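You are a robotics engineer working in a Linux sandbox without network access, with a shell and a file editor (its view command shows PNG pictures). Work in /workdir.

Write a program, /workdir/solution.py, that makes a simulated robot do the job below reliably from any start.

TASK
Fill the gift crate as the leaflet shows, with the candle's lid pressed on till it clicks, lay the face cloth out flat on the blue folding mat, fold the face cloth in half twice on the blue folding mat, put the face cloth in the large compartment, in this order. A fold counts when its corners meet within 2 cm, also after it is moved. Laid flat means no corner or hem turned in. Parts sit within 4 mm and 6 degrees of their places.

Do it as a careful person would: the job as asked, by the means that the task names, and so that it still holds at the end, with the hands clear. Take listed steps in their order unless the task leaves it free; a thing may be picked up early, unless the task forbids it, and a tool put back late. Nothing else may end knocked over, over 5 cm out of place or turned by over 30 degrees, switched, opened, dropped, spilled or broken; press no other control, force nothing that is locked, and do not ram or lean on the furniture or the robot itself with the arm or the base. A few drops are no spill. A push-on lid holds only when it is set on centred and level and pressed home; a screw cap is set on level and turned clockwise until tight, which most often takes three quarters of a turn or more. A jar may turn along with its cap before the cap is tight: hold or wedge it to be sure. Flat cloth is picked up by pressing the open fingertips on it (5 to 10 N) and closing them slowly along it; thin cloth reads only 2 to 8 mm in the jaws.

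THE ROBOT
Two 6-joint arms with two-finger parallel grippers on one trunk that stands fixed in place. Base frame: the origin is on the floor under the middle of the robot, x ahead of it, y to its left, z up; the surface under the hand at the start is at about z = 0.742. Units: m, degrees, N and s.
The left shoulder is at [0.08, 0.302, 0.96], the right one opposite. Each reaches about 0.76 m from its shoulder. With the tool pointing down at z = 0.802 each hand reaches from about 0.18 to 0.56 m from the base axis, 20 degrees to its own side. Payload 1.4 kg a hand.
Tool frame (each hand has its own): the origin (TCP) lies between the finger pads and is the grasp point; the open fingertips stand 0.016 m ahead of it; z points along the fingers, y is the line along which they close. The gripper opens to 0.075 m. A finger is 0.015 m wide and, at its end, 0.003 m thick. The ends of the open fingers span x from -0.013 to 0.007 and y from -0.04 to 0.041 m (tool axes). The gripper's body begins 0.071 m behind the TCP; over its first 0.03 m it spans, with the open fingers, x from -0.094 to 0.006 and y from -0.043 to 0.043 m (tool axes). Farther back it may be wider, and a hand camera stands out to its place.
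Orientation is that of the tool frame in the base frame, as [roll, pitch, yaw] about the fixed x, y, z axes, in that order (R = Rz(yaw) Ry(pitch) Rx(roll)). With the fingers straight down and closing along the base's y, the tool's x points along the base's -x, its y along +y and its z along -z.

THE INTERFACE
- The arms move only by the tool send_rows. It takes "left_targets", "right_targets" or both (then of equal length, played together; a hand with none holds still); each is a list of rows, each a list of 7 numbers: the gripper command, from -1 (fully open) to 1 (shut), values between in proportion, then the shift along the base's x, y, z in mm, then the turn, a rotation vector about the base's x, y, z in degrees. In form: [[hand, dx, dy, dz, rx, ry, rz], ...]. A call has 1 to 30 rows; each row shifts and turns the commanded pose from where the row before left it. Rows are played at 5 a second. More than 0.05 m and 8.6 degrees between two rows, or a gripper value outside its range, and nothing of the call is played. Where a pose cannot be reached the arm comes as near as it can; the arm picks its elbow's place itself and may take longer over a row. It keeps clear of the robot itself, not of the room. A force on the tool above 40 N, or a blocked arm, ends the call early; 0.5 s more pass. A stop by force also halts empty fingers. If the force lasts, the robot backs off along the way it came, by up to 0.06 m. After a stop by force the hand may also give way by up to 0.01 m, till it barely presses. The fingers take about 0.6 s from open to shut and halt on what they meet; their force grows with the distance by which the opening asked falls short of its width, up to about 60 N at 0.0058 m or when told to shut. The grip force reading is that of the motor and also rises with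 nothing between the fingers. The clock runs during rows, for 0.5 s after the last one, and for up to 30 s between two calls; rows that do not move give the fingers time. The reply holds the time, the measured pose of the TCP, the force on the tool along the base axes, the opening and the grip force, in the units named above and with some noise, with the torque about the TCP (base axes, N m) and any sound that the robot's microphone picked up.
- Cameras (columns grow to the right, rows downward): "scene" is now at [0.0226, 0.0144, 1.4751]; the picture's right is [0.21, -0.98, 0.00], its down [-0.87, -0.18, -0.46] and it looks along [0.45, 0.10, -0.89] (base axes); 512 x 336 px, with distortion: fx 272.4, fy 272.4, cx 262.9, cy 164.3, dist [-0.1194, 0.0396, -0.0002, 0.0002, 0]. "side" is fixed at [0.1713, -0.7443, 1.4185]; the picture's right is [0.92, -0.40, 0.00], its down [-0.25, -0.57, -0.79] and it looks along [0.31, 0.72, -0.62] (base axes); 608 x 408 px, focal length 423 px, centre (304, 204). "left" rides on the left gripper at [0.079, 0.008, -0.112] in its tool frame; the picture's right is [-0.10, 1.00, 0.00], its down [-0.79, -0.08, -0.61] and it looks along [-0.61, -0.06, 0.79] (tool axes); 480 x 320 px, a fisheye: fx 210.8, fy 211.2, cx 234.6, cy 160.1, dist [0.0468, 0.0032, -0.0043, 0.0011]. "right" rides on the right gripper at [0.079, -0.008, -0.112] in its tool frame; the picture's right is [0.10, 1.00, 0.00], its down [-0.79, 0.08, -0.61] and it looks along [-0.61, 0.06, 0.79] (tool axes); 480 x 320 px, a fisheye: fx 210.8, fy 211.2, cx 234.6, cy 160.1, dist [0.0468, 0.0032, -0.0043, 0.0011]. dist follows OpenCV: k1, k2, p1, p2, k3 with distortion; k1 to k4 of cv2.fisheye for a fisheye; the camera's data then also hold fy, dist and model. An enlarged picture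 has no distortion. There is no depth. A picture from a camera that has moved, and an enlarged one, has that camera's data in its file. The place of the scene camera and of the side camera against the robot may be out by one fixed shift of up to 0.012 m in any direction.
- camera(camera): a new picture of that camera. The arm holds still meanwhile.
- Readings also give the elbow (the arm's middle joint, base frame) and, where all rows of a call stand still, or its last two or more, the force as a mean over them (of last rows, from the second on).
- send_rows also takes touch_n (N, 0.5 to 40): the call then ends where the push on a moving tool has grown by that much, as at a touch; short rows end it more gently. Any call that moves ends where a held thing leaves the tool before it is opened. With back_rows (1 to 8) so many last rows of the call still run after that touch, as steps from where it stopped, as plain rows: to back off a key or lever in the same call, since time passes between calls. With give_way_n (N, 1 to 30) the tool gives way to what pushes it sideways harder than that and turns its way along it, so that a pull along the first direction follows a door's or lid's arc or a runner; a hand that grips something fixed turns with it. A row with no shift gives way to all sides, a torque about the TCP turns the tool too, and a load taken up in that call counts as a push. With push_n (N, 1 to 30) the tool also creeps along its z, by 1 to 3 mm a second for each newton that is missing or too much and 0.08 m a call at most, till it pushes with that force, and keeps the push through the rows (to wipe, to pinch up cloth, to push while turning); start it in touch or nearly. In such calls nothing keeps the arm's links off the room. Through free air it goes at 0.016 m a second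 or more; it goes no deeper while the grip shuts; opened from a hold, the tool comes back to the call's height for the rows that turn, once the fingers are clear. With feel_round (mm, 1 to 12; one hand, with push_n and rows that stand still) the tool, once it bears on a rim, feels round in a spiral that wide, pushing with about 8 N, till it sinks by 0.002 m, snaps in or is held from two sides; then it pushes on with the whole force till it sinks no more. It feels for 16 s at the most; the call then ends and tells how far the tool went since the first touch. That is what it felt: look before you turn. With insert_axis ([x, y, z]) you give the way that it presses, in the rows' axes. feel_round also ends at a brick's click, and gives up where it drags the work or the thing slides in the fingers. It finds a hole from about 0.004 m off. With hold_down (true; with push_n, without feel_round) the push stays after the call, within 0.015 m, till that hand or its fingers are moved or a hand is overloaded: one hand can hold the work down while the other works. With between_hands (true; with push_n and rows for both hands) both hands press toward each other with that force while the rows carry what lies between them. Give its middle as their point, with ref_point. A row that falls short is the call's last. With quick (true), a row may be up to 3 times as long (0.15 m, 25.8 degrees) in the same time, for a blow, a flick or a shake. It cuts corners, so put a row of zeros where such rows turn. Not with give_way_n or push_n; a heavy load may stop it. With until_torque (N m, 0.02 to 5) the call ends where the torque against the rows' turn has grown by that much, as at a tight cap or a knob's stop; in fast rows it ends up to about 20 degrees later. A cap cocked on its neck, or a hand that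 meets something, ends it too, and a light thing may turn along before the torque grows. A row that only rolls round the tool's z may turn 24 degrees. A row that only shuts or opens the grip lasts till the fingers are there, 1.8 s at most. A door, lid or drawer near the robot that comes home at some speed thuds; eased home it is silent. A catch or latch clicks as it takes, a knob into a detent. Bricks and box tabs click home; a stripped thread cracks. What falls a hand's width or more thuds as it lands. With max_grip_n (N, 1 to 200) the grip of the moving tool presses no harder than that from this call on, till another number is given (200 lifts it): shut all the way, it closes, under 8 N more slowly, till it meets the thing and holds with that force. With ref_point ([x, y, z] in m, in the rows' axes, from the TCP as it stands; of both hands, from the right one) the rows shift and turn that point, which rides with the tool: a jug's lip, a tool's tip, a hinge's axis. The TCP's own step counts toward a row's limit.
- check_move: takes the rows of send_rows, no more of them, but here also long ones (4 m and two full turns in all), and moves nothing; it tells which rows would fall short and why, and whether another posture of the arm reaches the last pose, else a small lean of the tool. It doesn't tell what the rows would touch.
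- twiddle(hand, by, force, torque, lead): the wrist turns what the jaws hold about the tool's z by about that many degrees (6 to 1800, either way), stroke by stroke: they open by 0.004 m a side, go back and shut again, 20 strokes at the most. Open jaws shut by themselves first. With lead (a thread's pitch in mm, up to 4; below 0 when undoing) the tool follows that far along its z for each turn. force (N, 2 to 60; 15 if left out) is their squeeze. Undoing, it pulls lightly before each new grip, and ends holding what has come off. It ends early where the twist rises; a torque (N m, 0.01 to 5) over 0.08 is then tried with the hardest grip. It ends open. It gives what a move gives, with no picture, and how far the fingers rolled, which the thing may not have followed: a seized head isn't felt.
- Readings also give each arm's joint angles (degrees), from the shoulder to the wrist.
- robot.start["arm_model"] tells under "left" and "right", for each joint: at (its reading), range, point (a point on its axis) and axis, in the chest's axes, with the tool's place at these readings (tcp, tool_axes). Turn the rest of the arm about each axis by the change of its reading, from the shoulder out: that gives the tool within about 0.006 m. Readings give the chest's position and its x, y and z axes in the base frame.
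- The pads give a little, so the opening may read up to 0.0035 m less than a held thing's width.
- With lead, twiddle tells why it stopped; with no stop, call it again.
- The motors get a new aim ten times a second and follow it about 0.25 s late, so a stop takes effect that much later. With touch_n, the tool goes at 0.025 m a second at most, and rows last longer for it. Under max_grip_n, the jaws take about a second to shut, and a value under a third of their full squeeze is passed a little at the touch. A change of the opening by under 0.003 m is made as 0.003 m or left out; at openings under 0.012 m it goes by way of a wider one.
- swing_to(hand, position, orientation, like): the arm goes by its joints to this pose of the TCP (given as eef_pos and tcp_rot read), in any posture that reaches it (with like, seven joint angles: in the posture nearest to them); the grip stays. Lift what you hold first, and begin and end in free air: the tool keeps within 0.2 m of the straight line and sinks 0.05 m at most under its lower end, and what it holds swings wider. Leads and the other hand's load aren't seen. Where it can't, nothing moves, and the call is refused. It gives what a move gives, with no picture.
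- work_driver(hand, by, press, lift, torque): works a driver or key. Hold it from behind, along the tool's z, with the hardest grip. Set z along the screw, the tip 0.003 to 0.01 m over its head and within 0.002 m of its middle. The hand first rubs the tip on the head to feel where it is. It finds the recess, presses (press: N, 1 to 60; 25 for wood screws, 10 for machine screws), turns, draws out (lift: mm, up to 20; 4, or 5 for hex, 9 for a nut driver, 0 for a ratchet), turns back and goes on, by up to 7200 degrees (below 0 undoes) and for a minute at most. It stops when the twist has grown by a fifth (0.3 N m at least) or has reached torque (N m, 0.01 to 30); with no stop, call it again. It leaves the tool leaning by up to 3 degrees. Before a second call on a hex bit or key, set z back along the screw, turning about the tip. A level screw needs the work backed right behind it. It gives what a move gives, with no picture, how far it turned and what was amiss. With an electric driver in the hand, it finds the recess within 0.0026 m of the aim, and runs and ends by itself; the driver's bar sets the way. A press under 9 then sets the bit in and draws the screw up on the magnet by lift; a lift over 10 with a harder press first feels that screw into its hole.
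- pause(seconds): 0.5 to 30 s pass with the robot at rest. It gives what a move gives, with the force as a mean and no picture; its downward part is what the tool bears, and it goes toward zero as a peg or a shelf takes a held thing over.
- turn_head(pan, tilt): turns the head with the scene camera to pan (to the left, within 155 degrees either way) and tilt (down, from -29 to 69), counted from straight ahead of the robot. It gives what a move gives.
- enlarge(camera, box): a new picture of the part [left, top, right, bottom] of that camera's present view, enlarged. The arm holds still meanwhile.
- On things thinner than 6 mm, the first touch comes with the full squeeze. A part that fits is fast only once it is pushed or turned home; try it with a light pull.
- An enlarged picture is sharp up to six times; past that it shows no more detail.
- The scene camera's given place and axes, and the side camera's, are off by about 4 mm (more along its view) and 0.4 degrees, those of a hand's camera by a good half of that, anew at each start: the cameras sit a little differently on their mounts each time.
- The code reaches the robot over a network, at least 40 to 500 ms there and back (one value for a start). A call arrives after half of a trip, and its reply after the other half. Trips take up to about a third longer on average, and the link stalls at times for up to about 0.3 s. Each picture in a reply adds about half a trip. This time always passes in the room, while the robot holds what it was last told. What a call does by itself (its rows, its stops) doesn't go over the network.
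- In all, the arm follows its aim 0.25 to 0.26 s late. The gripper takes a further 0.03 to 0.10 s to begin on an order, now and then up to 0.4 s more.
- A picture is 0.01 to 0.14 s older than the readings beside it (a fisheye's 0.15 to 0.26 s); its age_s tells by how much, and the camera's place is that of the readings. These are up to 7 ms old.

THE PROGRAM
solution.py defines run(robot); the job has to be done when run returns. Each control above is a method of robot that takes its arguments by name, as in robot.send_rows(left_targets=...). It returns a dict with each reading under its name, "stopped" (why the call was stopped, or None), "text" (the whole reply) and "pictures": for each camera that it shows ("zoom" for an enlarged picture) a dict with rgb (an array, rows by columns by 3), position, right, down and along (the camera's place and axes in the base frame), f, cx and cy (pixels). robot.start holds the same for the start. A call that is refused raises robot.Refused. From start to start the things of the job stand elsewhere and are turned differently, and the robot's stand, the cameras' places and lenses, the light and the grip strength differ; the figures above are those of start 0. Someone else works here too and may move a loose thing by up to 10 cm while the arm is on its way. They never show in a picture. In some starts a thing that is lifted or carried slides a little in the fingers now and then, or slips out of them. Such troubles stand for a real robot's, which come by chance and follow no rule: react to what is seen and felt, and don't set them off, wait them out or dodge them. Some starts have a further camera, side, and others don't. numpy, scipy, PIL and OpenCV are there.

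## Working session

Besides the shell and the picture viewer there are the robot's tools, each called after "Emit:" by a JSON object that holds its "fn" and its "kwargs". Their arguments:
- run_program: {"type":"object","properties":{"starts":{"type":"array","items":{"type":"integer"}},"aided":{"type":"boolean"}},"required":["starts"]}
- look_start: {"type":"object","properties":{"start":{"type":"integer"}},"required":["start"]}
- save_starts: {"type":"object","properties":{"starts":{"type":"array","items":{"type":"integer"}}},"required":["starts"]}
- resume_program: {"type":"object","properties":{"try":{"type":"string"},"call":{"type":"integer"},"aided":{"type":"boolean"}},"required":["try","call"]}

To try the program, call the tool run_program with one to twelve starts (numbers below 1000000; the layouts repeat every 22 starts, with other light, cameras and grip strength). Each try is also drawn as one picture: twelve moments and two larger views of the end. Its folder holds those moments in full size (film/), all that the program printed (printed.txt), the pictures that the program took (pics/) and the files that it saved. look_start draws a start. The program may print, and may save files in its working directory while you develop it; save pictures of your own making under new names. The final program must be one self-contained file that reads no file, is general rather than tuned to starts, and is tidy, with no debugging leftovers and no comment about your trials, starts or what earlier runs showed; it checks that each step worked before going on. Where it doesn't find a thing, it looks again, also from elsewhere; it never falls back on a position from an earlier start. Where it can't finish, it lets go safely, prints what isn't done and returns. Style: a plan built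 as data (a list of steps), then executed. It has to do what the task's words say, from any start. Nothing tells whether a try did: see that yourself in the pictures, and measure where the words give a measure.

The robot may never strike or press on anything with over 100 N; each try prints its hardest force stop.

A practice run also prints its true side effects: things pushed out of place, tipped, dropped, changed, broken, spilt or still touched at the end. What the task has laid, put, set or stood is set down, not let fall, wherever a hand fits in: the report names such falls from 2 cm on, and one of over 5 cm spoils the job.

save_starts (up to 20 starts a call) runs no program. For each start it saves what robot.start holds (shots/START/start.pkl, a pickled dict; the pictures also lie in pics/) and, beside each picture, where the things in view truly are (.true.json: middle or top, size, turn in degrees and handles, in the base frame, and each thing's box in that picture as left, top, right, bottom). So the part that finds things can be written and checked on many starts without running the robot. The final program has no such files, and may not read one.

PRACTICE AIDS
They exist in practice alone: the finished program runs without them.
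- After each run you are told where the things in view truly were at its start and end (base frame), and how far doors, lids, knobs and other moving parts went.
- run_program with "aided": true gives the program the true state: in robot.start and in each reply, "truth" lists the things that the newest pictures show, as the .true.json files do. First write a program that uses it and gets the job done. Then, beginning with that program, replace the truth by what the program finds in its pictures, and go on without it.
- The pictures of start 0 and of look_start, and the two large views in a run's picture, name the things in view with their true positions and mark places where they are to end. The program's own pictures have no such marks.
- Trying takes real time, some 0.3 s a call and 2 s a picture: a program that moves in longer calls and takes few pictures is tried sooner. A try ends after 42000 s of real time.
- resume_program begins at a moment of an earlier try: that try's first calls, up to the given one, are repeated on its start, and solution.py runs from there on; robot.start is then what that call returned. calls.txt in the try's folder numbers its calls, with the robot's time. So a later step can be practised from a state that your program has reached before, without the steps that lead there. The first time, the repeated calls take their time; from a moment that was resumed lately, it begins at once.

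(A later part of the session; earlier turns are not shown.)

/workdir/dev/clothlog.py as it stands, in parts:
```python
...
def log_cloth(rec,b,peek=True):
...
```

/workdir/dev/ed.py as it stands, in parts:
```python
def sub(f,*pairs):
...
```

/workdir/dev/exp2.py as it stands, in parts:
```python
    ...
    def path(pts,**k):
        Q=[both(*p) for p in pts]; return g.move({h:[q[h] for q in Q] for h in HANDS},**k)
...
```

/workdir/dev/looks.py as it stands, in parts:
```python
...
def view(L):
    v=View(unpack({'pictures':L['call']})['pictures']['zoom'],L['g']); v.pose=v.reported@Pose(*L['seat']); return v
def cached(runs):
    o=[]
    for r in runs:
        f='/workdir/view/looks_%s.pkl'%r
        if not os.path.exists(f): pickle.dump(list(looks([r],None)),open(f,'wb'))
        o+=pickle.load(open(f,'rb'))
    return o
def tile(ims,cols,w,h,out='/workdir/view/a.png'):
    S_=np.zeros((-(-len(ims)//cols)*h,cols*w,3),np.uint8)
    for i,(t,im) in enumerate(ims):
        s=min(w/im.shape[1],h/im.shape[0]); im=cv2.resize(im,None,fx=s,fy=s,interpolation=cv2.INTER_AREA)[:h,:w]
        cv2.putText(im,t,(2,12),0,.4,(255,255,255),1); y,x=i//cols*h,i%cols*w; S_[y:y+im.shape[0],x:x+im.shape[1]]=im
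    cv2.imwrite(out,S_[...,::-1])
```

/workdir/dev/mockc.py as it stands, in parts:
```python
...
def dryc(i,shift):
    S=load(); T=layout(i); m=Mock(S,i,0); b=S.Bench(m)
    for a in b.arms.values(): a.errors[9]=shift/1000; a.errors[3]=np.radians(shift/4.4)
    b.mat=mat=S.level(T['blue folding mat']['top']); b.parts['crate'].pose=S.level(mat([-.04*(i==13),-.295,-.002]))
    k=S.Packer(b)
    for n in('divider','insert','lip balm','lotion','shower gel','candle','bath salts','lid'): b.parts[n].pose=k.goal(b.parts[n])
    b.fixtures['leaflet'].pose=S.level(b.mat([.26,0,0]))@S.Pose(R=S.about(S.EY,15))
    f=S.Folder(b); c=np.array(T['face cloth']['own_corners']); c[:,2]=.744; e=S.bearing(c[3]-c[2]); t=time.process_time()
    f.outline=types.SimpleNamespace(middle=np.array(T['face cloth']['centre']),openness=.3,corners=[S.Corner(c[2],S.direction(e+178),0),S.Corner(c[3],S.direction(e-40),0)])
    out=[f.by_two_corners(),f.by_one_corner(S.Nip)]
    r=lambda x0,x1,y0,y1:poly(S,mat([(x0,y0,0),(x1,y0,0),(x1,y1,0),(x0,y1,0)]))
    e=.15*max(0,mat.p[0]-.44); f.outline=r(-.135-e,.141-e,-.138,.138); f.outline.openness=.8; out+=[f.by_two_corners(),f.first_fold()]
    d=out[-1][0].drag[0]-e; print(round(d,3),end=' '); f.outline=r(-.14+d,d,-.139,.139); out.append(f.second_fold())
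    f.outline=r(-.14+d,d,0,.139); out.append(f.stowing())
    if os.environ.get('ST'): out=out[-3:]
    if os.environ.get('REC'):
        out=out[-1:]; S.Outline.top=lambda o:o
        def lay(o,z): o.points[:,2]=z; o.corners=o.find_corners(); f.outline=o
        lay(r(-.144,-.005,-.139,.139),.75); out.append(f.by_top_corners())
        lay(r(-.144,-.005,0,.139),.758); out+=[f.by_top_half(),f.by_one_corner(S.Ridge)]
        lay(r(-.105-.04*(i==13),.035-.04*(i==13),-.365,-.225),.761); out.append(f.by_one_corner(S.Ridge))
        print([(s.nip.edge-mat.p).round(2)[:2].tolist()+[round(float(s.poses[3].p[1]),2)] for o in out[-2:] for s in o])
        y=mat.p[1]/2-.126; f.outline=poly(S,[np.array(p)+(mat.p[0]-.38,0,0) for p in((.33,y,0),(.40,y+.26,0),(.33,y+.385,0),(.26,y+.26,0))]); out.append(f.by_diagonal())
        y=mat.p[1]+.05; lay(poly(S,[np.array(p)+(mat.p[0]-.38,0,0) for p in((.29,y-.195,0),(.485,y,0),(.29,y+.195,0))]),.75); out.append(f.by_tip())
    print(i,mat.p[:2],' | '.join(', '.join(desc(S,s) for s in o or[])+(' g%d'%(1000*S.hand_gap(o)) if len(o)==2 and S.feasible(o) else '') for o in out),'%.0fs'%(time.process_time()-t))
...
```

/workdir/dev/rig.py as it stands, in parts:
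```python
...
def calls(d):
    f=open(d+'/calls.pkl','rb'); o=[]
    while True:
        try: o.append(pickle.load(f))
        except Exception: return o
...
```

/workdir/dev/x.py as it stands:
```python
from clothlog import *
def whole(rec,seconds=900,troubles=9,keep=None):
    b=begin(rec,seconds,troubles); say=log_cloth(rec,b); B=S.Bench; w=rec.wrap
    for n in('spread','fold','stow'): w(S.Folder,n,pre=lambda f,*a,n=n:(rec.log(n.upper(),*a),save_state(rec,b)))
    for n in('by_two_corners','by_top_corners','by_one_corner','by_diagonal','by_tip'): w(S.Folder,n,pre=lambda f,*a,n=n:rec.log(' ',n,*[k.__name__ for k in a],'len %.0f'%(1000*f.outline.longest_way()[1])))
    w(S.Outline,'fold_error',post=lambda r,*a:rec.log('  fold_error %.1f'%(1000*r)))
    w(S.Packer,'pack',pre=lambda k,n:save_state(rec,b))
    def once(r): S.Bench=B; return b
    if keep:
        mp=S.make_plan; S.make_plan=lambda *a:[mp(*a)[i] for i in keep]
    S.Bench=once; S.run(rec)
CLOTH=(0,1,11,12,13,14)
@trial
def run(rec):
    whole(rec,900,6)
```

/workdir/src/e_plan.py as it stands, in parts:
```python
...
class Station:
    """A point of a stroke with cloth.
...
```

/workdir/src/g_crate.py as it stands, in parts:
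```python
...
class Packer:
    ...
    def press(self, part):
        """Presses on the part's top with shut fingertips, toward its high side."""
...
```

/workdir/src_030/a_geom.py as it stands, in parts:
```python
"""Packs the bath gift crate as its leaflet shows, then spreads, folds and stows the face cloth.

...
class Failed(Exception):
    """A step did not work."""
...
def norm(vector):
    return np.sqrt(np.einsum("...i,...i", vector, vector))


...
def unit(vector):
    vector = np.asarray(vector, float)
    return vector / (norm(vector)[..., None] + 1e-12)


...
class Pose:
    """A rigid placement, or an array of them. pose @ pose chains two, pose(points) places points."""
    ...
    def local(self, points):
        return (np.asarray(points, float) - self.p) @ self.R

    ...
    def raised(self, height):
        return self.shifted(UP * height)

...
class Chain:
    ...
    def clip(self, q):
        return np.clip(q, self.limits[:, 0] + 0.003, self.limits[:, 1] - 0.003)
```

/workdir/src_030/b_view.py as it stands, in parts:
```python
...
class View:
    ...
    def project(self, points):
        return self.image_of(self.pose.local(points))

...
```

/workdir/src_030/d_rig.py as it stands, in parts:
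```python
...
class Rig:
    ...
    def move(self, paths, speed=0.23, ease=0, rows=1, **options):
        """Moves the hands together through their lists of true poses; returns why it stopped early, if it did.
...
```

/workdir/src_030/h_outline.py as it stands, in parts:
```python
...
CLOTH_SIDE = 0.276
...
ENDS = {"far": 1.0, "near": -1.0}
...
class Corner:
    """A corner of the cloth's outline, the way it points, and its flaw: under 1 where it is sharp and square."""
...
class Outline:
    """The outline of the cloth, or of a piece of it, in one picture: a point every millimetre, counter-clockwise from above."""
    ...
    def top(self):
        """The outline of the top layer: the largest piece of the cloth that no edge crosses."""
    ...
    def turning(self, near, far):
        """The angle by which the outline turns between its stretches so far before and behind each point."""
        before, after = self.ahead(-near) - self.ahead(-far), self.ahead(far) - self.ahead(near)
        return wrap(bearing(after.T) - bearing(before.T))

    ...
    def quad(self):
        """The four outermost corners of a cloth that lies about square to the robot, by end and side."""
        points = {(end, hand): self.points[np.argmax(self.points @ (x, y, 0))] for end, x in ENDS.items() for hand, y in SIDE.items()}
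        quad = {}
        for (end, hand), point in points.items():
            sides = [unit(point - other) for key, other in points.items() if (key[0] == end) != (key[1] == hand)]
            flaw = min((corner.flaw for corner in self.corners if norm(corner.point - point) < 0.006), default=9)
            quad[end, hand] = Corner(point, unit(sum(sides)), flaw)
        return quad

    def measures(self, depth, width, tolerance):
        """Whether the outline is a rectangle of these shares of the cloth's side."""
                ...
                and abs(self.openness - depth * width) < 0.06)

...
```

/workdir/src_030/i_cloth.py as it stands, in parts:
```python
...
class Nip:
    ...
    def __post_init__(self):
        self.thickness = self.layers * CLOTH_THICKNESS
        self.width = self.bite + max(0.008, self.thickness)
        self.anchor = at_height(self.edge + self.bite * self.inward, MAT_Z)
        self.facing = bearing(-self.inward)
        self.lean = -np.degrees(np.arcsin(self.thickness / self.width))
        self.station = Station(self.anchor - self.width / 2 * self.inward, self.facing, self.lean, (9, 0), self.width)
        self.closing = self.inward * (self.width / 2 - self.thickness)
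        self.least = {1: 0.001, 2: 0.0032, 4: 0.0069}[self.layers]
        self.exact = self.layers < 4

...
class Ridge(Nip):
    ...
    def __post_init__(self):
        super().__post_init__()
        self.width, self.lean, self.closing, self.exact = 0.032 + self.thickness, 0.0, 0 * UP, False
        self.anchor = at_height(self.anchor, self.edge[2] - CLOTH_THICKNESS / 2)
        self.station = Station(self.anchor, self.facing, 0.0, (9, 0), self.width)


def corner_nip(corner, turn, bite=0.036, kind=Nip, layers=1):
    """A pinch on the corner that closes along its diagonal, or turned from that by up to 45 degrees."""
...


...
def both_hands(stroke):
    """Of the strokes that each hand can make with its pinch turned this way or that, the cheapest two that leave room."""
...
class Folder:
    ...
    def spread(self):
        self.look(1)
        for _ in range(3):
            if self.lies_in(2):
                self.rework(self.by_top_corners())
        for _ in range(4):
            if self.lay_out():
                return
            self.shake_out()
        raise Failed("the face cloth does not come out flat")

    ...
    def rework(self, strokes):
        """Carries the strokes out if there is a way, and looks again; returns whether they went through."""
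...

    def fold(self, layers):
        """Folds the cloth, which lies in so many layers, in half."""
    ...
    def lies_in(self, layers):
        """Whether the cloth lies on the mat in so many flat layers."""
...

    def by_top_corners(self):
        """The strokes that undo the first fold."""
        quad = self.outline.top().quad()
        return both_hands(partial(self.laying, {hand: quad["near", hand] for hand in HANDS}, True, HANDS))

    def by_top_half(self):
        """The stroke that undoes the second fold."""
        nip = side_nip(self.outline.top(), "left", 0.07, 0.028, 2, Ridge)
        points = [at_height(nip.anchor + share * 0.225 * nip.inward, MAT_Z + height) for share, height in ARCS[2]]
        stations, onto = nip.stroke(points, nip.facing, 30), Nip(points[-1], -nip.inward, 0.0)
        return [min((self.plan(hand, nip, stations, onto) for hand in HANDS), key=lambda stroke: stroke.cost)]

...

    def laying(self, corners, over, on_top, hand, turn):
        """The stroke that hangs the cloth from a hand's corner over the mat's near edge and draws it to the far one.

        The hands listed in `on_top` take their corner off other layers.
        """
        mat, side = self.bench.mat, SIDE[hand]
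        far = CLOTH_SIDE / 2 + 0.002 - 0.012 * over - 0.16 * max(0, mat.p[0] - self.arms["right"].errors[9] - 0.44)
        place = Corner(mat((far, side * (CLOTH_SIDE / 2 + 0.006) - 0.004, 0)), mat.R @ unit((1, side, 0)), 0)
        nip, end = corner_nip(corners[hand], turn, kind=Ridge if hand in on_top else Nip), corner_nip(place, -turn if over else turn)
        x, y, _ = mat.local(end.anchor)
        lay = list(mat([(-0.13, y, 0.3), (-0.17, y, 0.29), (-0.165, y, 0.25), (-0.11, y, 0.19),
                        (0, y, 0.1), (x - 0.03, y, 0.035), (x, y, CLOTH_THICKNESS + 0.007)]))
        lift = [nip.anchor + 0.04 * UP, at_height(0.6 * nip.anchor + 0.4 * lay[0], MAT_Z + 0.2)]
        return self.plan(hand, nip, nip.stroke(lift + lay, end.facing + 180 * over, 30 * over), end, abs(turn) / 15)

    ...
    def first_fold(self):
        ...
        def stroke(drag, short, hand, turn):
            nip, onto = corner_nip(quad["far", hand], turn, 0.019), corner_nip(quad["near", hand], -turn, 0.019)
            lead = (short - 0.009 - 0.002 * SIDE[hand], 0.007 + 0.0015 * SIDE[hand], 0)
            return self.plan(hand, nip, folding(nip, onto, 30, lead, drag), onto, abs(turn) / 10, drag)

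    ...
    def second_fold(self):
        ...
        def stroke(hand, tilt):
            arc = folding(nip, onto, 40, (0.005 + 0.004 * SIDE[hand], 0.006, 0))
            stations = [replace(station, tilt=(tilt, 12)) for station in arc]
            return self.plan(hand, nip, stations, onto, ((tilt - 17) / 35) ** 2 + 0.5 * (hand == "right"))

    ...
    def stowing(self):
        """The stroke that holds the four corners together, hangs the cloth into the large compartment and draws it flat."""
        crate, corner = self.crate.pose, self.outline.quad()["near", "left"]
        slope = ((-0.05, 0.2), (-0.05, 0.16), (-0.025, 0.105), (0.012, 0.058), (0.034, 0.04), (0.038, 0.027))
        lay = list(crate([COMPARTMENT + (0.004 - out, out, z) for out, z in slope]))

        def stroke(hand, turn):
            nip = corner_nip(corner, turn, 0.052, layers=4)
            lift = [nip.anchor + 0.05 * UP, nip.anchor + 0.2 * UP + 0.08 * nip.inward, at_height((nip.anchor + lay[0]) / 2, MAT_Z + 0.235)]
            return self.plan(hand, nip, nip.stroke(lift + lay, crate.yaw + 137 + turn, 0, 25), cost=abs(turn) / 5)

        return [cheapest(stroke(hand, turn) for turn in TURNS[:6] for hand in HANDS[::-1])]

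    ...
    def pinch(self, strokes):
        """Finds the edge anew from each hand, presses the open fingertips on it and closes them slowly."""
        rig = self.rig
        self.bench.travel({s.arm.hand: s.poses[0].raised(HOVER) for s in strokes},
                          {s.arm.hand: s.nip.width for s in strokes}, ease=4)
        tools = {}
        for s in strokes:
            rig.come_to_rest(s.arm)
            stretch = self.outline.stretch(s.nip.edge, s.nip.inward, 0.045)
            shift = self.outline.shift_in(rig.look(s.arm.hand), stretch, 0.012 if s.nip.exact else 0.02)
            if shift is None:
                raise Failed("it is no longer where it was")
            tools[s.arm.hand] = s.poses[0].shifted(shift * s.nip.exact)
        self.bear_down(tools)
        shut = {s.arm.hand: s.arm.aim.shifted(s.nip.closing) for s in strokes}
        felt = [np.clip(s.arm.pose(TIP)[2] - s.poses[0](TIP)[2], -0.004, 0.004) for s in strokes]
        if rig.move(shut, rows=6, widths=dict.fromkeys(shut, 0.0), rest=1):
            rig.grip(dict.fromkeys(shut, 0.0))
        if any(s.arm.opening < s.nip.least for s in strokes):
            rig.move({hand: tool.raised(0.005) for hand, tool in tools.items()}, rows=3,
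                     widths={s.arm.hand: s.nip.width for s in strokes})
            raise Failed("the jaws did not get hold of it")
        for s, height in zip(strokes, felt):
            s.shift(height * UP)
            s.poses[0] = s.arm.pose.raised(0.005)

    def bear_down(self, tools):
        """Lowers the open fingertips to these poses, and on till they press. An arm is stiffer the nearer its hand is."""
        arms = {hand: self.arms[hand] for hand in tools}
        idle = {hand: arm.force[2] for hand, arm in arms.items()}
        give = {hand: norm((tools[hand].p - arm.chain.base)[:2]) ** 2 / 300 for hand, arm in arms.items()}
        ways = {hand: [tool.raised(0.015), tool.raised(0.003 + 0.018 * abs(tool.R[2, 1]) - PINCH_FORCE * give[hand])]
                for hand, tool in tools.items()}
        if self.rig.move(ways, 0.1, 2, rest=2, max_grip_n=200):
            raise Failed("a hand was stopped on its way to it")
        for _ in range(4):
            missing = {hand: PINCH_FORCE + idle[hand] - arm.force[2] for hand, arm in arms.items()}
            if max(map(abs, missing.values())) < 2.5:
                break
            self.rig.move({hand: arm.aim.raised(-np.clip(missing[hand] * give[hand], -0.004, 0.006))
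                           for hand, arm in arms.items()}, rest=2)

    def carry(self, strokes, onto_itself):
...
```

```bash
cd /workdir/dev; cat looks.py | cut -c1-240; cat > flat.py <<'E'
from looks import *
n=0
for L in cached(sys.argv[1:]):
    if L['step']!='SP': continue
    v=view(L); mat=Pose(*L['mat'])
    try: o=Outline(v,MAT_Z+.002)
    except Failed: continue
    if o.openness<.88: continue
    t=o.top().openness-o.openness; fl=max(c.flaw for c in o.quad().values()); be=1000*(np.abs(mat.local(o.points)[:,:2])-MAT_HALF).max(); q=np.array([c.point for c in o.quad().values()])[[0,1,3,2]]; sd=1000*norm(q-np.roll(q,1,0))
    n+=1
    if t<-.035 or fl>1.8 or be>0 or not o.measures(1,1,.014): print(L['d'],L.get('n'),'open %.2f top %.3f flaw %.1f beyond %.0f'%(o.openness,t,fl,be),sd.round(),'true',norm(L['c']-np.roll(L['c'],1,0)).round(),L['c'][:,2].round())
print(n)
E
timeout 550 python3 flat.py 020 021 022 023 024 029 030
```

```text
"""all head looks at the cloth, with truth"""
from land import *
def looks(runs,steps=('SP','FO1','FO2','ST')):
    for run in runs:
      for d in dirs(run):
        try: f=open('/workdir/runs/'+d.replace('_','_start')+'/outlines.pkl','rb')
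        except OSError: continue
        O={}
        while True:
            try: o=pickle.load(f); O[o[0]]=o
            except Exception: break
        C=None
        for n,step,k,c in events(d):
            if k=='look' and n in O and (not steps or step in steps):
                C=C or calls('/workdir/runs/'+d.replace('_','_start')); _,pts,g,seat,mat=O[n]
                if 'zoom' not in C[n][2]['pictures']: continue
                yield dict(d=d,n=n,step=step,c=c,call=C[n][2]['pictures'],g=g,seat=seat,mat=mat)
def view(L):
    v=View(unpack({'pictures':L['call']})['pictures']['zoom'],L['g']); v.pose=v.reported@Pose(*L['seat']); return v
def cached(runs):
    o=[]
    for r in runs:
        f='/workdir/view/looks_%s.pkl'%r
        if not os.path.exists(f): pickle.dump(list(looks([r],None)),open(f,'wb'))
        o+=pickle.load(open(f,'rb'))
    return o
def tile(ims,cols,w,h,out='/workdir/view/a.png'):
    S_=np.zeros((-(-len(ims)//cols)*h,cols*w,3),np.uint8)
    for i,(t,im) in enumerate(ims):
        s=min(w/im.shape[1],h/im.shape[0]); im=cv2.resize(im,None,fx=s,fy=s,interpolation=cv2.INTER_AREA)[:h,:w]
        cv2.putText(im,t,(2,12),0,.4,(255,255,255),1); y,x=i//cols*h,i%cols*w; S_[y:y+im.shape[0],x:x+im.shape[1]]=im
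    cv2.imwrite(out,S_[...,::-1])
020_216 49 open 1.00 top -0.015 flaw 9.0 beyond -22 [273. 261. 274. 275.] true [271. 276. 272. 262.] [ 3  4  3 11]
021_238 48 open 0.99 top -0.012 flaw 1.9 beyond -17 [273. 265. 274. 274.] true [271. 276. 273. 265.] [ 3  4  3 11]
021_241 49 open 0.99 top -0.015 flaw 0.3 beyond -18 [278. 262. 275. 276.] true [275. 278. 272. 261.] [ 3  4 11 12]
022_270 280 open 0.99 top -0.015 flaw 2.0 beyond -23 [271. 267. 272. 273.] true [271. 275. 271. 269.] [3 4 3 3]
023_291 187 open 0.94 top -0.015 flaw 2.9 beyond -7 [214. 276. 264. 275.] true [267. 234. 196. 276.] [3 6 6 9]
023_296 150 open 0.90 top -0.007 flaw 9.0 beyond 1515 [233. 483. 125. 403.] true [157. 135.  40.  55.] [-738 -739 -733 -732]
023_296 153 open 0.90 top -0.006 flaw 9.0 beyond 1515 [233. 483. 125. 403.] true [157. 135.  40.  55.] [-738 -739 -733 -732]
023_296 156 open 0.90 top -0.006 flaw 9.0 beyond 1515 [230. 483. 125. 403.] true [157. 135.  40.  55.] [-738 -739 -733 -732]
023_296 159 open 0.90 top -0.007 flaw 9.0 beyond 1515 [233. 482. 125. 403.] true [157. 135.  40.  55.] [-738 -739 -733 -732]
023_296 162 open 0.90 top -0.007 flaw 9.0 beyond 1515 [233. 482. 125. 403.] true [157. 135.  40.  55.] [-738 -739 -733 -732]
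023_296 166 open 0.90 top -0.006 flaw 9.0 beyond 1515 [230. 483. 125. 403.] true [157. 135.  40.  55.] [-738 -739 -733 -732]
023_296 169 open 0.90 top -0.006 flaw 9.0 beyond 1515 [233. 483. 125. 403.] true [157. 135.  40.  55.] [-738 -739 -733 -732]
023_296 172 open 0.90 top -0.006 flaw 9.0 beyond 1515 [230. 484. 125. 403.] true [157. 135.  40.  55.] [-738 -739 -733 -732]
023_296 175 open 0.90 top -0.007 flaw 9.0 beyond 1515 [230. 484. 125. 403.] true [157. 135.  40.  55.] [-738 -739 -733 -732]
023_296 178 open 0.90 top -0.007 flaw 9.0 beyond 1515 [230. 483. 125. 403.] true [157. 135.  40.  55.] [-738 -739 -733 -732]
023_296 182 open 0.90 top -0.006 flaw 9.0 beyond 1515 [233. 482. 125. 403.] true [157. 135.  40.  55.] [-738 -739 -733 -732]
023_296 185 open 0.90 top -0.006 flaw 9.0 beyond 1515 [233. 482. 125. 403.] true [157. 135.  40.  55.] [-738 -739 -733 -732]
023_296 188 open 0.90 top -0.006 flaw 9.0 beyond 1515 [230. 483. 125. 403.] true [157. 135.  40.  55.] [-738 -739 -733 -732]
023_296 191 open 0.90 top -0.006 flaw 9.0 beyond 1515 [233. 482. 125. 403.] true [157. 135.  40.  55.] [-738 -739 -733 -732]
023_296 194 open 0.90 top -0.007 flaw 9.0 beyond 1515 [233. 483. 125. 403.] true [157. 135.  40.  55.] [-738 -739 -733 -732]
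023_299 102 open 1.01 top -0.016 flaw 1.1 beyond 2 [283. 268. 275. 272.] true [269. 273. 261. 262.] [ 3  7 23 23]
023_299 106 open 1.01 top -0.017 flaw 0.7 beyond 2 [283. 268. 275. 273.] true [269. 273. 261. 262.] [ 3  7 23 23]
023_299 110 open 1.01 top -0.016 flaw 1.2 beyond 2 [283. 268. 275. 273.] true [269. 273. 261. 262.] [ 3  7 23 23]
023_303 117 open 1.00 top -0.014 flaw 2.3 beyond -1 [272. 267. 274. 274.] true [276. 274. 269. 274.] [3 3 5 3]
024_326 49 open 1.00 top -0.014 flaw 2.2 beyond -18 [271. 264. 273. 275.] true [270. 276. 274. 263.] [ 3  4  3 10]
029_330 97 open 0.99 top -0.010 flaw 1.9 beyond -12 [278. 265. 269. 278.] true [275. 279. 271. 264.] [ 3 10  3 14]
029_347 122 open 0.99 top -0.011 flaw 4.8 beyond 6 [267. 267. 274. 271.] true [271. 272. 266. 263.] [ 3  4 22  3]
030_356 296 open 1.00 top -0.014 flaw 2.5 beyond -25 [272. 263. 274. 274.] true [270. 275. 273. 264.] [ 3  4  3 10]
030_358 347 open 1.00 top -0.019 flaw 2.5 beyond -15 [269. 264. 273. 274.] true [267. 276. 272. 265.] [ 3  4  3 10]
108
```

```bash
cd /workdir/dev; cat > /tmp/t3.py <<'E'
import sys; sys.path.insert(0,'/workdir/dev')
from looks import *
W={('020_216',49),('030_358',347),('030_356',296),('024_326',49),('022_270',280),('023_303',117),('029_347',122),('023_291',187)}; ims=[]
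for L in cached(['020','022','023','024','029','030']):
    if (L['d'],L['n']) not in W: continue
    v=view(L); mat=Pose(*L['mat']); o=Outline(v,MAT_Z+.002); k,c=max(o.quad().items(),key=lambda kc:kc[1].flaw)
    im=(np.clip(v.rgb,0,1)*255).astype(np.uint8); u=v.project(c.point).astype(int); s=4
    big=cv2.resize(np.pad(im,((40,40),(40,40),(0,0)))[u[1]+8:u[1]+72,u[0]+8:u[0]+72],None,fx=s,fy=s,interpolation=cv2.INTER_CUBIC)
    for p in v.project(o.points[::2]): cv2.circle(big,tuple(((p-u+32.5)*s).astype(int).tolist()),1,(0,255,0),-1)
    i=np.argmin(norm(o.points-c.point)); print(L['d'],k,'tight',o.turning(0,6)[np.arange(i-6,i+7)%len(o.points)].max().round(),'wide',o.turning(5,20)[i].round(),'far',o.turning(20,45)[i].round(),[(round(1000*norm(x.point-c.point)),round(x.flaw,1)) for x in o.corners if norm(x.point-c.point)<.03],(1000*mat.local(c.point)[:2]).round(),L['c'][np.argmin(norm(L['c'][:,:2]-1000*mat.local(c.point)[:2]))])
    ims.append((L['d'],big))
tile(ims,4,256,256)
E
python3 /tmp/t3.py
```

```text
020_216 ('far', 'right') tight 28.0 wide 81.0 far 93.0 [(8, np.float64(3.3))] [ 133. -134.] [ 129 -137    3]
022_270 ('far', 'right') tight 39.0 wide 82.0 far 97.0 [(1, np.float64(2.0))] [ 136. -139.] [ 133 -140    3]
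023_291 ('far', 'left') tight 39.0 wide 69.0 far 58.0 [(1, np.float64(2.9))] [ 99. 139.] [69 88  6]
023_303 ('far', 'left') tight 36.0 wide 78.0 far 91.0 [(0, np.float64(2.3))] [160. 133.] [159 132   3]
024_326 ('far', 'right') tight 38.0 wide 80.0 far 93.0 [(1, np.float64(2.2))] [ 127. -137.] [ 126 -137    3]
029_347 ('far', 'left') tight 32.0 wide 53.0 far 96.0 [(17, np.float64(3.1)), (2, np.float64(4.8))] [161. 133.] [163 127   3]
030_356 ('far', 'right') tight 36.0 wide 77.0 far 91.0 [(1, np.float64(2.5))] [ 137. -137.] [ 134 -139    3]
030_358 ('far', 'right') tight 37.0 wide 77.0 far 90.0 [(2, np.float64(2.5))] [ 124. -138.] [ 121 -140    3]
```

View /workdir/view/a.png

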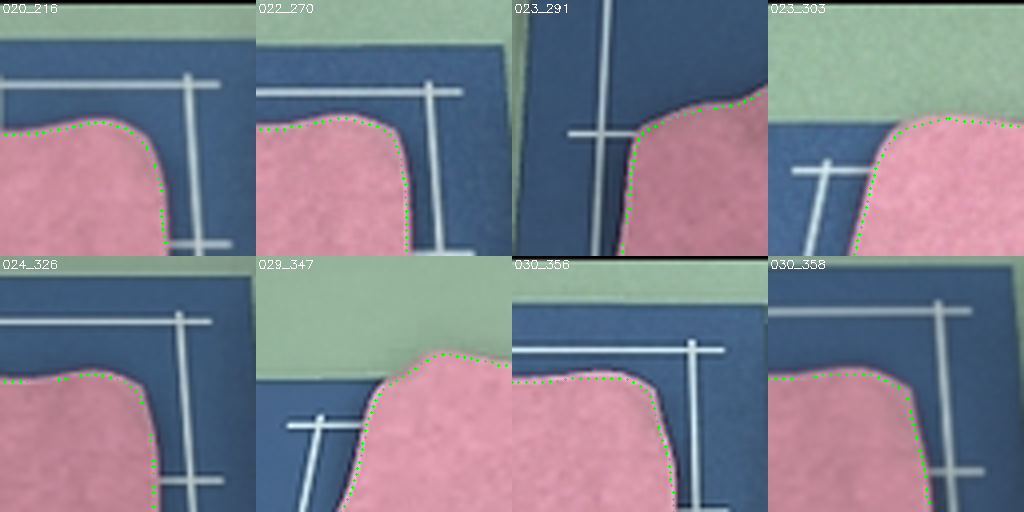

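```bash
cd /workdir/dev; cat > f1.py <<'E'
"""fold 1: how far the corner unrolls past the tip vs what is measurable"""
import re,glob,sys,numpy as np
def nums(s): return [float(x) for x in re.findall(r'-?\d+\.?\d*',s)]
R=[]
for run in sys.argv[1:]:
  for d in sorted(glob.glob('/workdir/runs/%s_start*'%run)):
    L=[re.sub(r'^\[\d+ \d+s\] *','',l).strip() for l in open(d+'/log.txt')]
    for i,l in enumerate(L):
        if l!='FOLD 1': continue
        try:
            q=np.reshape(nums([x for x in L[:i] if x.startswith('quad')][-1].split('area')[0]),(4,2)); c0=np.reshape(nums([x for x in L[:i] if x.startswith('CLOTH look')][-1].split('top')[0]),(4,3))
            j=next(k for k in range(i,len(L)) if L[k].startswith('CLOTH look')); B=L[i:j+1]; g=lambda t:[x for x in B if x.startswith(t)]
            order=[np.argmax(c0[:,:2]@u) for u in((-1,1),(-1,-1),(1,-1),(1,1))]; C={t:np.reshape(nums(g('CLOTH '+t)[0].split('top')[0]),(4,3))[order] for t in('pinched','lined','look') if g('CLOTH '+t)}; c0=c0[order]
            sh=[nums(x) or [np.nan]*2 for x in g('shift')]
            for h in(0,1):
                P=nums(g('PERFORM')[0].split('|')[h]); pin=nums(g('pinched')[0].split('|')[h]); lin=nums(g('lined')[0].split('|')[h]); near,far=(0,3) if h==0 else (1,2); s=1-2*h
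                R.append(dict(d=d[-12:].replace('start',''),h=h,face=abs(P[3]),tilt=P[5],endface=abs(P[9]),lean=P[10],endtilt=P[11],bite=np.hypot(*(q[far]-P[1:3])),o=lin[0],
                  rest=q[far][0]+sh[h][0]-pin[4],resty=s*(q[far][1]+sh[h][1]-pin[5]),drift=C['pinched'][near][0]-c0[near][0] if 'pinched' in C else np.nan,shift=sh[2+h][0],drag=round((P[6]-q[near][0])/10),
                  un=lin[4]-C['look'][far][0],uny=s*(C['look'][far][1]-lin[5]),res=C['look'][far][0]-C['look'][near][0],tipA=lin[4]-C['look'][near][0],z=lin[6]))
        except (StopIteration,IndexError,KeyError,ValueError) as e: pass
if __name__=='__main__':
    K=list(R[0])[1:]; print(' '*8,*K)
    for r in sorted(R,key=lambda r:r['un']): print(r['d'],*['%.1f'%r[k] if k=='o' else '%.0f'%r[k] for k in K])
E
python3 f1.py 023 024 029 030 | awk 'NR==1 || NR%3==0 || NR>82'
```

```text
         h face tilt endface lean endtilt bite o rest resty drift shift drag un uny res tipA z
023_304 0 53 25 36 20 2 18 2.6 7 9 3 1 1 3 5 3 6 15
023_303 1 53 25 36 20 10 18 2.3 4 13 12 9 1 6 15 2 8 17
030_356 1 54 25 34 29 17 19 2.6 5 11 15 7 2 6 14 -5 1 16
023_301 1 55 17 32 20 10 18 2.0 5 10 7 5 1 7 17 3 10 16
024_326 1 56 17 32 20 17 19 2.1 4 14 16 14 1 7 17 -2 5 17
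029_347 1 52 25 35 20 17 20 2.6 7 12 13 9 0 7 8 -3 4 16
030_357 0 46 25 36 20 10 19 2.7 6 11 5 -21 7 7 12 6 13 17
024_308 1 44 10 36 0 32 20 2.6 13 10 6 4 0 8 9 -4 4 14
029_338 1 54 17 33 20 10 19 2.2 8 12 8 6 1 8 11 -3 5 15
030_363 0 32 -12 58 29 10 19 3.1 9 13 0 -6 7 8 2 5 13 16
023_303 1 35 40 35 29 10 19 2.4 5 13 16 14 1 9 10 0 9 16
024_309 0 51 40 37 29 10 19 1.9 4 12 8 4 0 9 11 1 10 15
024_315 0 48 40 37 29 2 19 2.4 7 10 13 4 0 9 6 2 11 17
024_318 1 56 25 32 29 2 19 2.0 5 12 7 6 1 9 15 -3 6 17
029_337 0 48 40 37 29 2 19 1.9 10 10 6 -3 0 9 9 0 9 15
029_347 0 51 25 24 10 2 19 2.6 6 9 8 6 0 9 7 1 10 13
030_361 1 58 25 30 20 10 19 2.6 7 12 13 12 1 9 14 -6 3 15
023_294 0 51 25 37 20 2 19 2.2 7 9 8 4 1 10 9 1 11 15
024_313 1 43 10 33 0 17 19 2.2 8 9 9 12 0 10 6 -8 2 15
029_330 1 33 17 38 0 32 19 2.2 10 7 9 6 0 10 5 -8 2 15
030_363 1 44 17 32 29 17 19 2.5 8 10 9 -12 7 10 10 -1 9 16
030_357 1 45 10 34 20 2 19 2.7 7 9 8 -12 8 11 8 -4 7 13
023_298 0 51 32 33 20 17 18 2.6 8 11 13 7 1 12 10 0 12 15
029_351 0 30 47 40 29 2 19 2.4 7 12 10 7 0 12 8 -1 11 16
029_340 0 48 40 30 29 10 19 2.3 8 11 9 5 0 13 9 3 16 16
023_298 1 43 17 36 20 10 19 2.6 10 10 10 8 1 14 13 -2 12 15
029_343 0 50 47 28 29 10 18 2.4 6 11 10 7 1 14 20 6 20 15
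029_347 1 52 25 36 20 10 20 2.6 7 13 16 18 0 14 11 -11 3 17
030_372 0 51 25 25 20 2 20 2.8 5 10 5 -21 3 14 9 3 17 17
023_286 0 47 25 25 10 17 20 2.6 9 10 4 0 1 15 7 1 16 16
023_287 0 49 40 30 29 10 19 2.5 5 11 6 4 0 15 9 -3 12 16
024_308 0 47 25 24 0 10 18 2.9 6 10 10 4 0 15 5 3 18 16
029_335 1 44 10 33 0 10 19 2.5 10 11 9 6 0 15 10 -8 7 17
029_338 0 52 25 36 20 2 19 2.9 9 10 3 3 0 15 8 -1 14 16
029_342 0 49 32 36 20 2 18 2.9 6 12 10 -2 0 15 8 4 19 16
029_343 1 83 40 45 39 -12 20 1.9 4 12 4 0 2 15 8 3 18 15
024_320 0 49 32 36 20 10 19 3.0 7 12 10 -3 0 17 10 2 19 18
029_330 0 49 25 22 0 17 19 2.9 6 10 15 5 0 18 12 3 21 17
030_366 1 43 17 33 20 2 19 2.8 7 12 14 -2 2 18 15 -11 7 15
029_346 1 55 25 32 20 2 19 2.1 8 10 12 10 0 19 12 -13 6 17
023_302 1 68 25 39 29 -4 20 2.7 8 11 5 5 1 21 11 -9 12 15
030_358 0 50 40 28 20 2 18 1.7 6 8 16 11 0 21 7 -15 6 19
029_347 0 51 25 24 10 2 18 3.1 7 11 14 -6 0 22 -3 7 29 15
030_361 0 48 32 30 20 2 19 2.7 6 10 13 3 0 23 9 -3 20 16
024_329 0 30 47 41 29 2 19 2.5 6 11 10 5 0 24 11 -2 22 19
030_358 1 57 32 31 29 10 19 2.4 5 12 14 10 1 26 5 -13 13 16
030_356 0 49 25 26 10 2 19 2.9 8 11 10 -16 1 27 8 4 31 18
024_313 0 51 25 37 10 32 19 2.6 7 11 10 -9 0 28 10 3 31 17
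024_321 1 72 32 26 29 2 20 2.3 7 11 3 2 2 31 10 -9 22 13
024_321 0 64 47 44 29 2 21 2.3 10 12 5 1 2 34 24 2 36 23
023_299 0 65 47 43 29 2 20 2.3 10 11 7 7 0 37 15 -28 9 20
023_299 1 86 40 42 29 -12 20 2.5 6 12 5 4 1 38 28 -21 17 17
```

```bash
cd /workdir/dev; cat > /tmp/t4.py <<'E'
import sys; sys.path.insert(0,'/workdir/dev'); sys.argv=['x','023','024','029','030']
from f1 import *
for h in(0,1):
    Q=[r for r in R if r['h']==h and r['drag']<=2 and r['face']<62 and np.isfinite(r['shift']) and abs(r['res'])<25]; y=np.array([r['res'] for r in Q])
    print(h,len(Q),y.mean().round(1),y.std().round(1),{k:round(float(np.corrcoef([r[k] for r in Q],y)[0,1]),2) for k in('face','tilt','endface','lean','endtilt','o','rest','resty','drift','shift','z')}, sorted(y.astype(int).tolist()))
E
python3 /tmp/t4.py
```

```text
0 46 1.2 4.7 {'face': 0.1, 'tilt': -0.1, 'endface': -0.25, 'lean': -0.13, 'endtilt': 0.1, 'o': -0.02, 'rest': 0.12, 'resty': -0.05, 'drift': -0.11, 'shift': -0.26, 'z': -0.43} [-15, -8, -4, -3, -3, -3, -2, -2, -2, -2, -2, -1, -1, -1, 0, 0, 0, 0, 1, 1, 1, 1, 1, 2, 2, 2, 2, 2, 3, 3, 3, 3, 3, 3, 3, 3, 3, 3, 4, 4, 5, 5, 6, 7, 8, 19]
1 43 -4.3 3.7 {'face': -0.09, 'tilt': -0.13, 'endface': 0.01, 'lean': -0.06, 'endtilt': 0.06, 'o': 0.03, 'rest': 0.01, 'resty': 0.06, 'drift': -0.28, 'shift': -0.17, 'z': -0.19} [-13, -13, -11, -11, -8, -8, -8, -8, -7, -7, -7, -6, -6, -6, -5, -5, -5, -5, -5, -5, -4, -4, -4, -4, -4, -3, -3, -3, -3, -2, -2, -2, -1, -1, -1, -1, 0, 0, 0, 1, 1, 2, 3]
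```

```bash
cd /workdir && cat > /tmp/e1.py <<'E'
import sys; sys.path.insert(0,'/workdir/dev')
from ed import sub
sub('src/h_outline.py','''        points = {(end, hand): self.points[np.argmax(self.points @ (x, y, 0))] for end, x in ENDS.items() for hand, y in SIDE.items()}
        quad = {}
        for (end, hand), point in points.items():
            sides = [unit(point - other) for key, other in points.items() if (key[0] == end) != (key[1] == hand)]
            flaw = min((corner.flaw for corner in self.corners if norm(corner.point - point) < 0.006), default=9)
            quad[end, hand] = Corner(point, unit(sum(sides)), flaw)
''','''        tips = {(end, hand): np.argmax(self.points @ (x, y, 0)) for end, x in ENDS.items() for hand, y in SIDE.items()}
        flaws, quad = np.abs(self.turning(5, 20) - 90) / 10, {}
        for (end, hand), i in tips.items():
            sides = [unit(self.points[i] - self.points[j]) for key, j in tips.items() if (key[0] == end) != (key[1] == hand)]
            quad[end, hand] = Corner(self.points[i], unit(sum(sides)), flaws[i])
''')
sub('src/i_cloth.py',
'self.width = self.bite + max(0.008, self.thickness)','self.width = self.bite + 0.008',
'(self.width / 2 - self.thickness)','(self.width / 2 - min(self.thickness, 0.011))',
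'''        self.least = {1: 0.001, 2: 0.0032, 4: 0.0069}[self.layers]
''','''        self.least, self.most = {1: 0.001, 2: 0.0032, 4: 0.0069}[self.layers], FULL_OPENING
''',
'''        self.station = Station(self.anchor, self.facing, 0.0, (9, 0), self.width)
''','''        self.station = Station(self.anchor, self.facing, 0.0, (9, 0), self.width)
        self.most = self.thickness + 0.0018
''',
'if any(s.arm.opening < s.nip.least for s in strokes):','if not all(s.nip.least < s.arm.opening < s.nip.most for s in strokes):',
'raise Failed("the jaws did not get hold of it")','raise Failed("the jaws did not get the layers that they should")',
'''        for _ in range(3):
            if self.lies_in(2):
                self.rework(self.by_top_corners())
''','''        for bite in (0.036, 0.05, 0.064):
            if self.lies_in(2):
                self.rework(self.by_top_corners(bite))
''',
'''    def by_top_corners(self):
        """The strokes that undo the first fold."""
        quad = self.outline.top().quad()
        return both_hands(partial(self.laying, {hand: quad["near", hand] for hand in HANDS}, True, HANDS))
''','''    def by_top_corners(self, bite):
        """The strokes that undo the first fold. Their pinches keep off the lower layer's edge, which would come along."""
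        quad = self.outline.top().quad()
        overhang = max(2 * norm(quad["near", hand].point - quad["far", hand].point) + 0.01 - CLOTH_SIDE for hand in HANDS)
        corners = {hand: quad["near", hand] for hand in HANDS}
        return both_hands(partial(self.laying, corners, True, HANDS, bite=bite + np.clip(0.7 * overhang, 0, 0.016)))
''',
'share * 0.225 * nip.inward','share * 0.185 * nip.inward',
'def laying(self, corners, over, on_top, hand, turn):','def laying(self, corners, over, on_top, hand, turn, bite=0.036):',
'''        nip, end = corner_nip(corners[hand], turn, kind=Ridge if hand in on_top else Nip), corner_nip(place, -turn if over else turn)
''','''        nip, end = corner_nip(corners[hand], turn, bite, Ridge if hand in on_top else Nip), corner_nip(place, -turn if over else turn, bite)
''',
'lead = (short - 0.009 - 0.002 * SIDE[hand], 0.007 + 0.0015 * SIDE[hand], 0)','lead = (short - 0.009 - 0.0035 * SIDE[hand], 0.0063 + 0.0008 * SIDE[hand], 0)',
'(0.005 + 0.004 * SIDE[hand], 0.006, 0)','(0.0015 + 0.004 * SIDE[hand], 0.005, 0)',
'''            if max(map(abs, missing.values())) < 2.5:
                break
            self.rig.move({hand: arm.aim.raised(-np.clip(missing[hand] * give[hand], -0.004, 0.006))
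                           for hand, arm in arms.items()}, rest=2)
''','''            rises = {hand: np.clip(-lack * give[hand], -0.006, 0.004) for hand, lack in missing.items() if not -4.5 < lack < 2.5}
            if not rises:
                break
            self.rig.move({hand: [arms[hand].aim.raised(rise + extra * (rise > 0)) for extra in (0.004, 0)]
                           for hand, rise in rises.items()}, rest=2)
''',
'''        """Lowers the open fingertips to these poses, and on till they press. An arm is stiffer the nearer its hand is."""
''','''        """Lowers the open fingertips to these poses, and on till they press.

        An arm is stiffer the nearer its hand is. Each step ends downward, so that the joints' friction stays the same.
        """
''')
sub('dev/x.py','log_cloth(rec,b)','log_cloth(rec,b,False)','whole(rec,900,6)','whole(rec,900,10)')
E
python3 /tmp/e1.py; cd dev; (timeout 500 python3 mockc.py 0 0 5 6 13 > /tmp/m1.txt 2>&1 & REC=1 timeout 500 python3 mockc.py 10 1 13 > /tmp/m2.txt 2>&1; L="[2,13]" timeout 200 python3 mock.py 0 2>&1 | grep -v HIT | tail -5; wait; tail -22 /tmp/m1.txt | cut -c1-170; tail -14 /tmp/m2.txt | cut -c1-170)
```

```text
2 clock 305 cpu 14.8
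13 [1 2]  SLIDE crate right [-107.6    0.3   30. ] [ 0.21 -0.05 -0.98] [-40.   0.   0.] to [ 0.49 -0.38  0.74] 0
13 [16 33]  SLIDE insert right [64.8  2.4 20. ] [ 0.71 -0.2  -0.68] [-97.1 -70.5   0. ] to [ 0.686 -0.526  0.74 ] -159
13 [123 271]  SLIDE lid right [13.8  2.8 13. ] [ 0.8   0.27 -0.54] [ -0. -60.   0.] to [ 0.719 -0.137  0.74 ] -7
13 clock 332 cpu 15.7
0.068 0 [0.38  0.065] l 2.0 -97/-5/-20>-61/0/-5 | l 1.4 2/-5/10>-49/0/17 | l 1.2 144/-5/25>-125/29/25, r 1.0 -144/-5/25>135/14/17 g84 | l 1.8 48/-8/25>-35/20/2, r 1.4 -45
0.068 5 [ 0.38  -0.085] l 0.4 15/-5/10>45/0/25, r 1.1 -123/-5/-20>-44/0/25 g48 | l 1.6 15/-5/10>-22/14/17 | l 0.6 144/-5/32>-135/29/25, r 1.7 -144/-5/25>125/14/17 g96 | l
-0.006 6 [0.48  0.065] l 0.8 13/-5/2>55/0/32, r 1.4 -143/-5/-20>-44/0/32 g80 | l 1.4 -1/-5/10>-50/14/17 | l 1.1 144/-5/2>-125/29/40, r 1.4 -144/-5/2>125/14/32 g45 | l 1.9
-0.014 13 [ 0.53  -0.085] l 0.9 25/-5/25>55/0/40, r 0.9 -119/-5/17>-55/0/32 g81 | l 2.1 37/-5/25>-3/14/25 | l 1.1 144/-5/2>-125/29/47, r 1.8 -144/-5/-5>115/14/32 g45 | l 
-0.006 Traceback (most recent call last):
  File "/workdir/dev/mockc.py", line 36, in <module>
    for i in map(int,sys.argv[2:]) if sys.argv[2:] else range(22): dryc(i,float(sys.argv[1]))
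                                                                   ~~~~^^^^^^^^^^^^^^^^^^^^^^
  File "/workdir/dev/mockc.py", line 28, in dryc
    lay(r(-.144,-.005,-.139,.139),.75); out.append(f.by_top_corners())
                                                   ~~~~~~~~~~~~~~~~^^
TypeError: Folder.by_top_corners() missing 1 required positional argument: 'bite'
```

```bash
cd /workdir/dev; sed -i 's/f.by_top_corners()/f.by_top_corners(.05)/' mockc.py; cat > inbox.py <<'E'
"""final cloth outline relative to the compartment"""
from looks import *
for L in cached(sys.argv[1:]):
    if L['step']!='ST': continue
    C=calls('/workdir/runs/'+L['d'].replace('_','_start')); cr=[t for n in sorted(C) for t in C[n][2].get('truth',[]) if t['name']=='gift crate'][-1]; mt=[t for n in sorted(C) for t in C[n][2].get('truth',[]) if t['name']=='blue folding mat'][-1]
    v=view(L); mat=Pose(*L['mat']); o=Outline(v,MAT_Z+.012); p=1000*(mat.local(o.points)+mt['top']-cr['centre']-COMPARTMENT)[:,:2]
    print(L['d'],'x',p[:,0].min().round(),p[:,0].max().round(),'y',p[:,1].min().round(),p[:,1].max().round(),'corners',(L['c'][:,:2].mean(0)+1000*(np.array(mt['top'])-cr['centre']-COMPARTMENT)[:2]).round(),L['c'][:,2])
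E
python3 inbox.py 030
```

```text
Traceback (most recent call last):
  File "/workdir/dev/inbox.py", line 5, in <module>
    C=calls('/workdir/runs/'+L['d'].replace('_','_start')); cr=[t for n in sorted(C) for t in C[n][2].get('truth',[]) if t['name']=='gift crate'][-1]; mt=[t for n in sorted(C) for t in C[n][2].get('truth',[]) if t['name']=='blue folding mat'][-1]
                                                                           ~~~~~~^^^
TypeError: '<' not supported between instances of 'dict' and 'dict'
```

```bash
cd /workdir/dev; sed -i 's/for n in sorted(C) for t in C\[n\]\[2\]/for c in C if c for t in c[2]/g' inbox.py; python3 inbox.py 030
```

```text
030_352 x -74.0 85.0 y -96.0 71.0 corners [-61.  56.] [ 7  7 13 22]
030_355 x -84.0 89.0 y -99.0 79.0 corners [-44.  74.] [10 29 20 16]
030_356 x -85.0 86.0 y -88.0 80.0 corners [-56.  74.] [ 7 28 20 11]
030_357 x -80.0 80.0 y -76.0 70.0 corners [-70.  66.] [ 7 28 19 13]
030_361 x -81.0 88.0 y -82.0 85.0 corners [-54.  81.] [ 7 31 17  9]
030_363 x -85.0 84.0 y -104.0 77.0 corners [-44.  74.] [ 7 25 21 16]
030_366 x -79.0 74.0 y -77.0 69.0 corners [-71.  66.] [ 7 28 18 12]
030_371 x -81.0 79.0 y -85.0 80.0 corners [-60.  72.] [ 7 29 19  9]
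030_372 x -84.0 89.0 y -89.0 82.0 corners [-49.  79.] [ 7 28 17 10]
```

```bash
cd /workdir && cat > /tmp/e1.py <<'E'
import sys; sys.path.insert(0,'/workdir/dev')
from ed import sub
sub('src/i_cloth.py',
'((-0.05, 0.2), (-0.05, 0.16), (-0.025, 0.105), (0.012, 0.058), (0.034, 0.04), (0.038, 0.027))','((-0.053, 0.2), (-0.053, 0.155), (-0.028, 0.1), (0.007, 0.057), (0.029, 0.04), (0.033, 0.027))',
'(0.004 - out, out, z)','(0.003 - out, 0.003 + out, z)',
'corner_nip(corner, turn, 0.052, layers=4)','corner_nip(corner, turn, 0.056, layers=4)')
E
python3 /tmp/e1.py; cd dev; (REC=1 timeout 500 python3 mockc.py 10 1 13 2>&1 | cut -c1-500 &  ST=1 timeout 500 python3 mockc.py 15 0 5 11 13 2>&1 | cut -c1-300; wait); cd ..; rm -rf src_031; cp -r src src_031
```

```text
-0.006 [[-0.14, 0.14, 0.29], [-0.1, -0.22, 0.11]]
1 [ 0.48  -0.085] r 0.5 138/-14/25>132/-8/17 | l 5.2 98/0/-20>-90/29/25, r 2.4 -158/0/2>140/14/25 g50 | r 0.3 93/0/17>95/29/17 | l 1.5 141/0/2>-170/-14/25 | r 1.5 129/0/17>170/-14/25 | l 0.4 90/-5/17>90/0/25, r 0.3 -90/-5/17>-90/0/25 g210 | l 0.7 9/0/40>45/0/32, r 0.6 -93/-5/10>-45/0/25 g107 23s
-0.014 [[-0.14, 0.14, 0.29], [-0.15, -0.22, 0.11]]
13 [ 0.53  -0.085] r 0.5 135/-14/25>132/-8/17 | l 3.6 170/0/17>-145/29/47, r 5.5 174/0/10>160/0/25 g50 | r 0.3 93/0/25>95/29/25 | l 1.7 144/0/2>-170/-14/25 | r 1.7 129/0/17>170/-14/25 | l 0.4 90/-5/25>90/0/25, r 0.4 -90/-5/25>-90/0/25 g211 | l 1.2 9/0/47>45/0/40, r 0.7 -99/-5/17>-55/0/32 g94 17s
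0.083 0 [0.38  0.065] l 1.8 48/-8/25>-35/20/2, r 1.3 -50/-8/10>34/29/10 g93 | l 0.6 -99/-14/17>-95/39/17 | r 0.5 141/-14/32>137/0/10 12s
0.083 5 [ 0.38  -0.085] l 1.2 48/-8/25>-35/20/10, r 1.9 -48/-8/10>35/20/2 g95 | r 1.7 -99/-14/25>-80/29/25 | r 0.5 138/-14/17>134/0/10 10s
0.083 11 [0.38  0.115] l 2.2 48/-8/25>-25/20/2, r 1.3 -45/-8/17>34/29/10 g97 | l 0.5 -99/-14/17>-95/39/17 | r 0.5 141/-14/40>139/0/17 11s
-0.014 13 [ 0.53  -0.085] l 1.6 50/-8/47>-34/29/10, r 2.8 -54/-8/32>25/29/2 g101 | r 1.7 -99/-14/32>-80/29/32 | r 0.5 135/-14/25>132/0/17 8s
```

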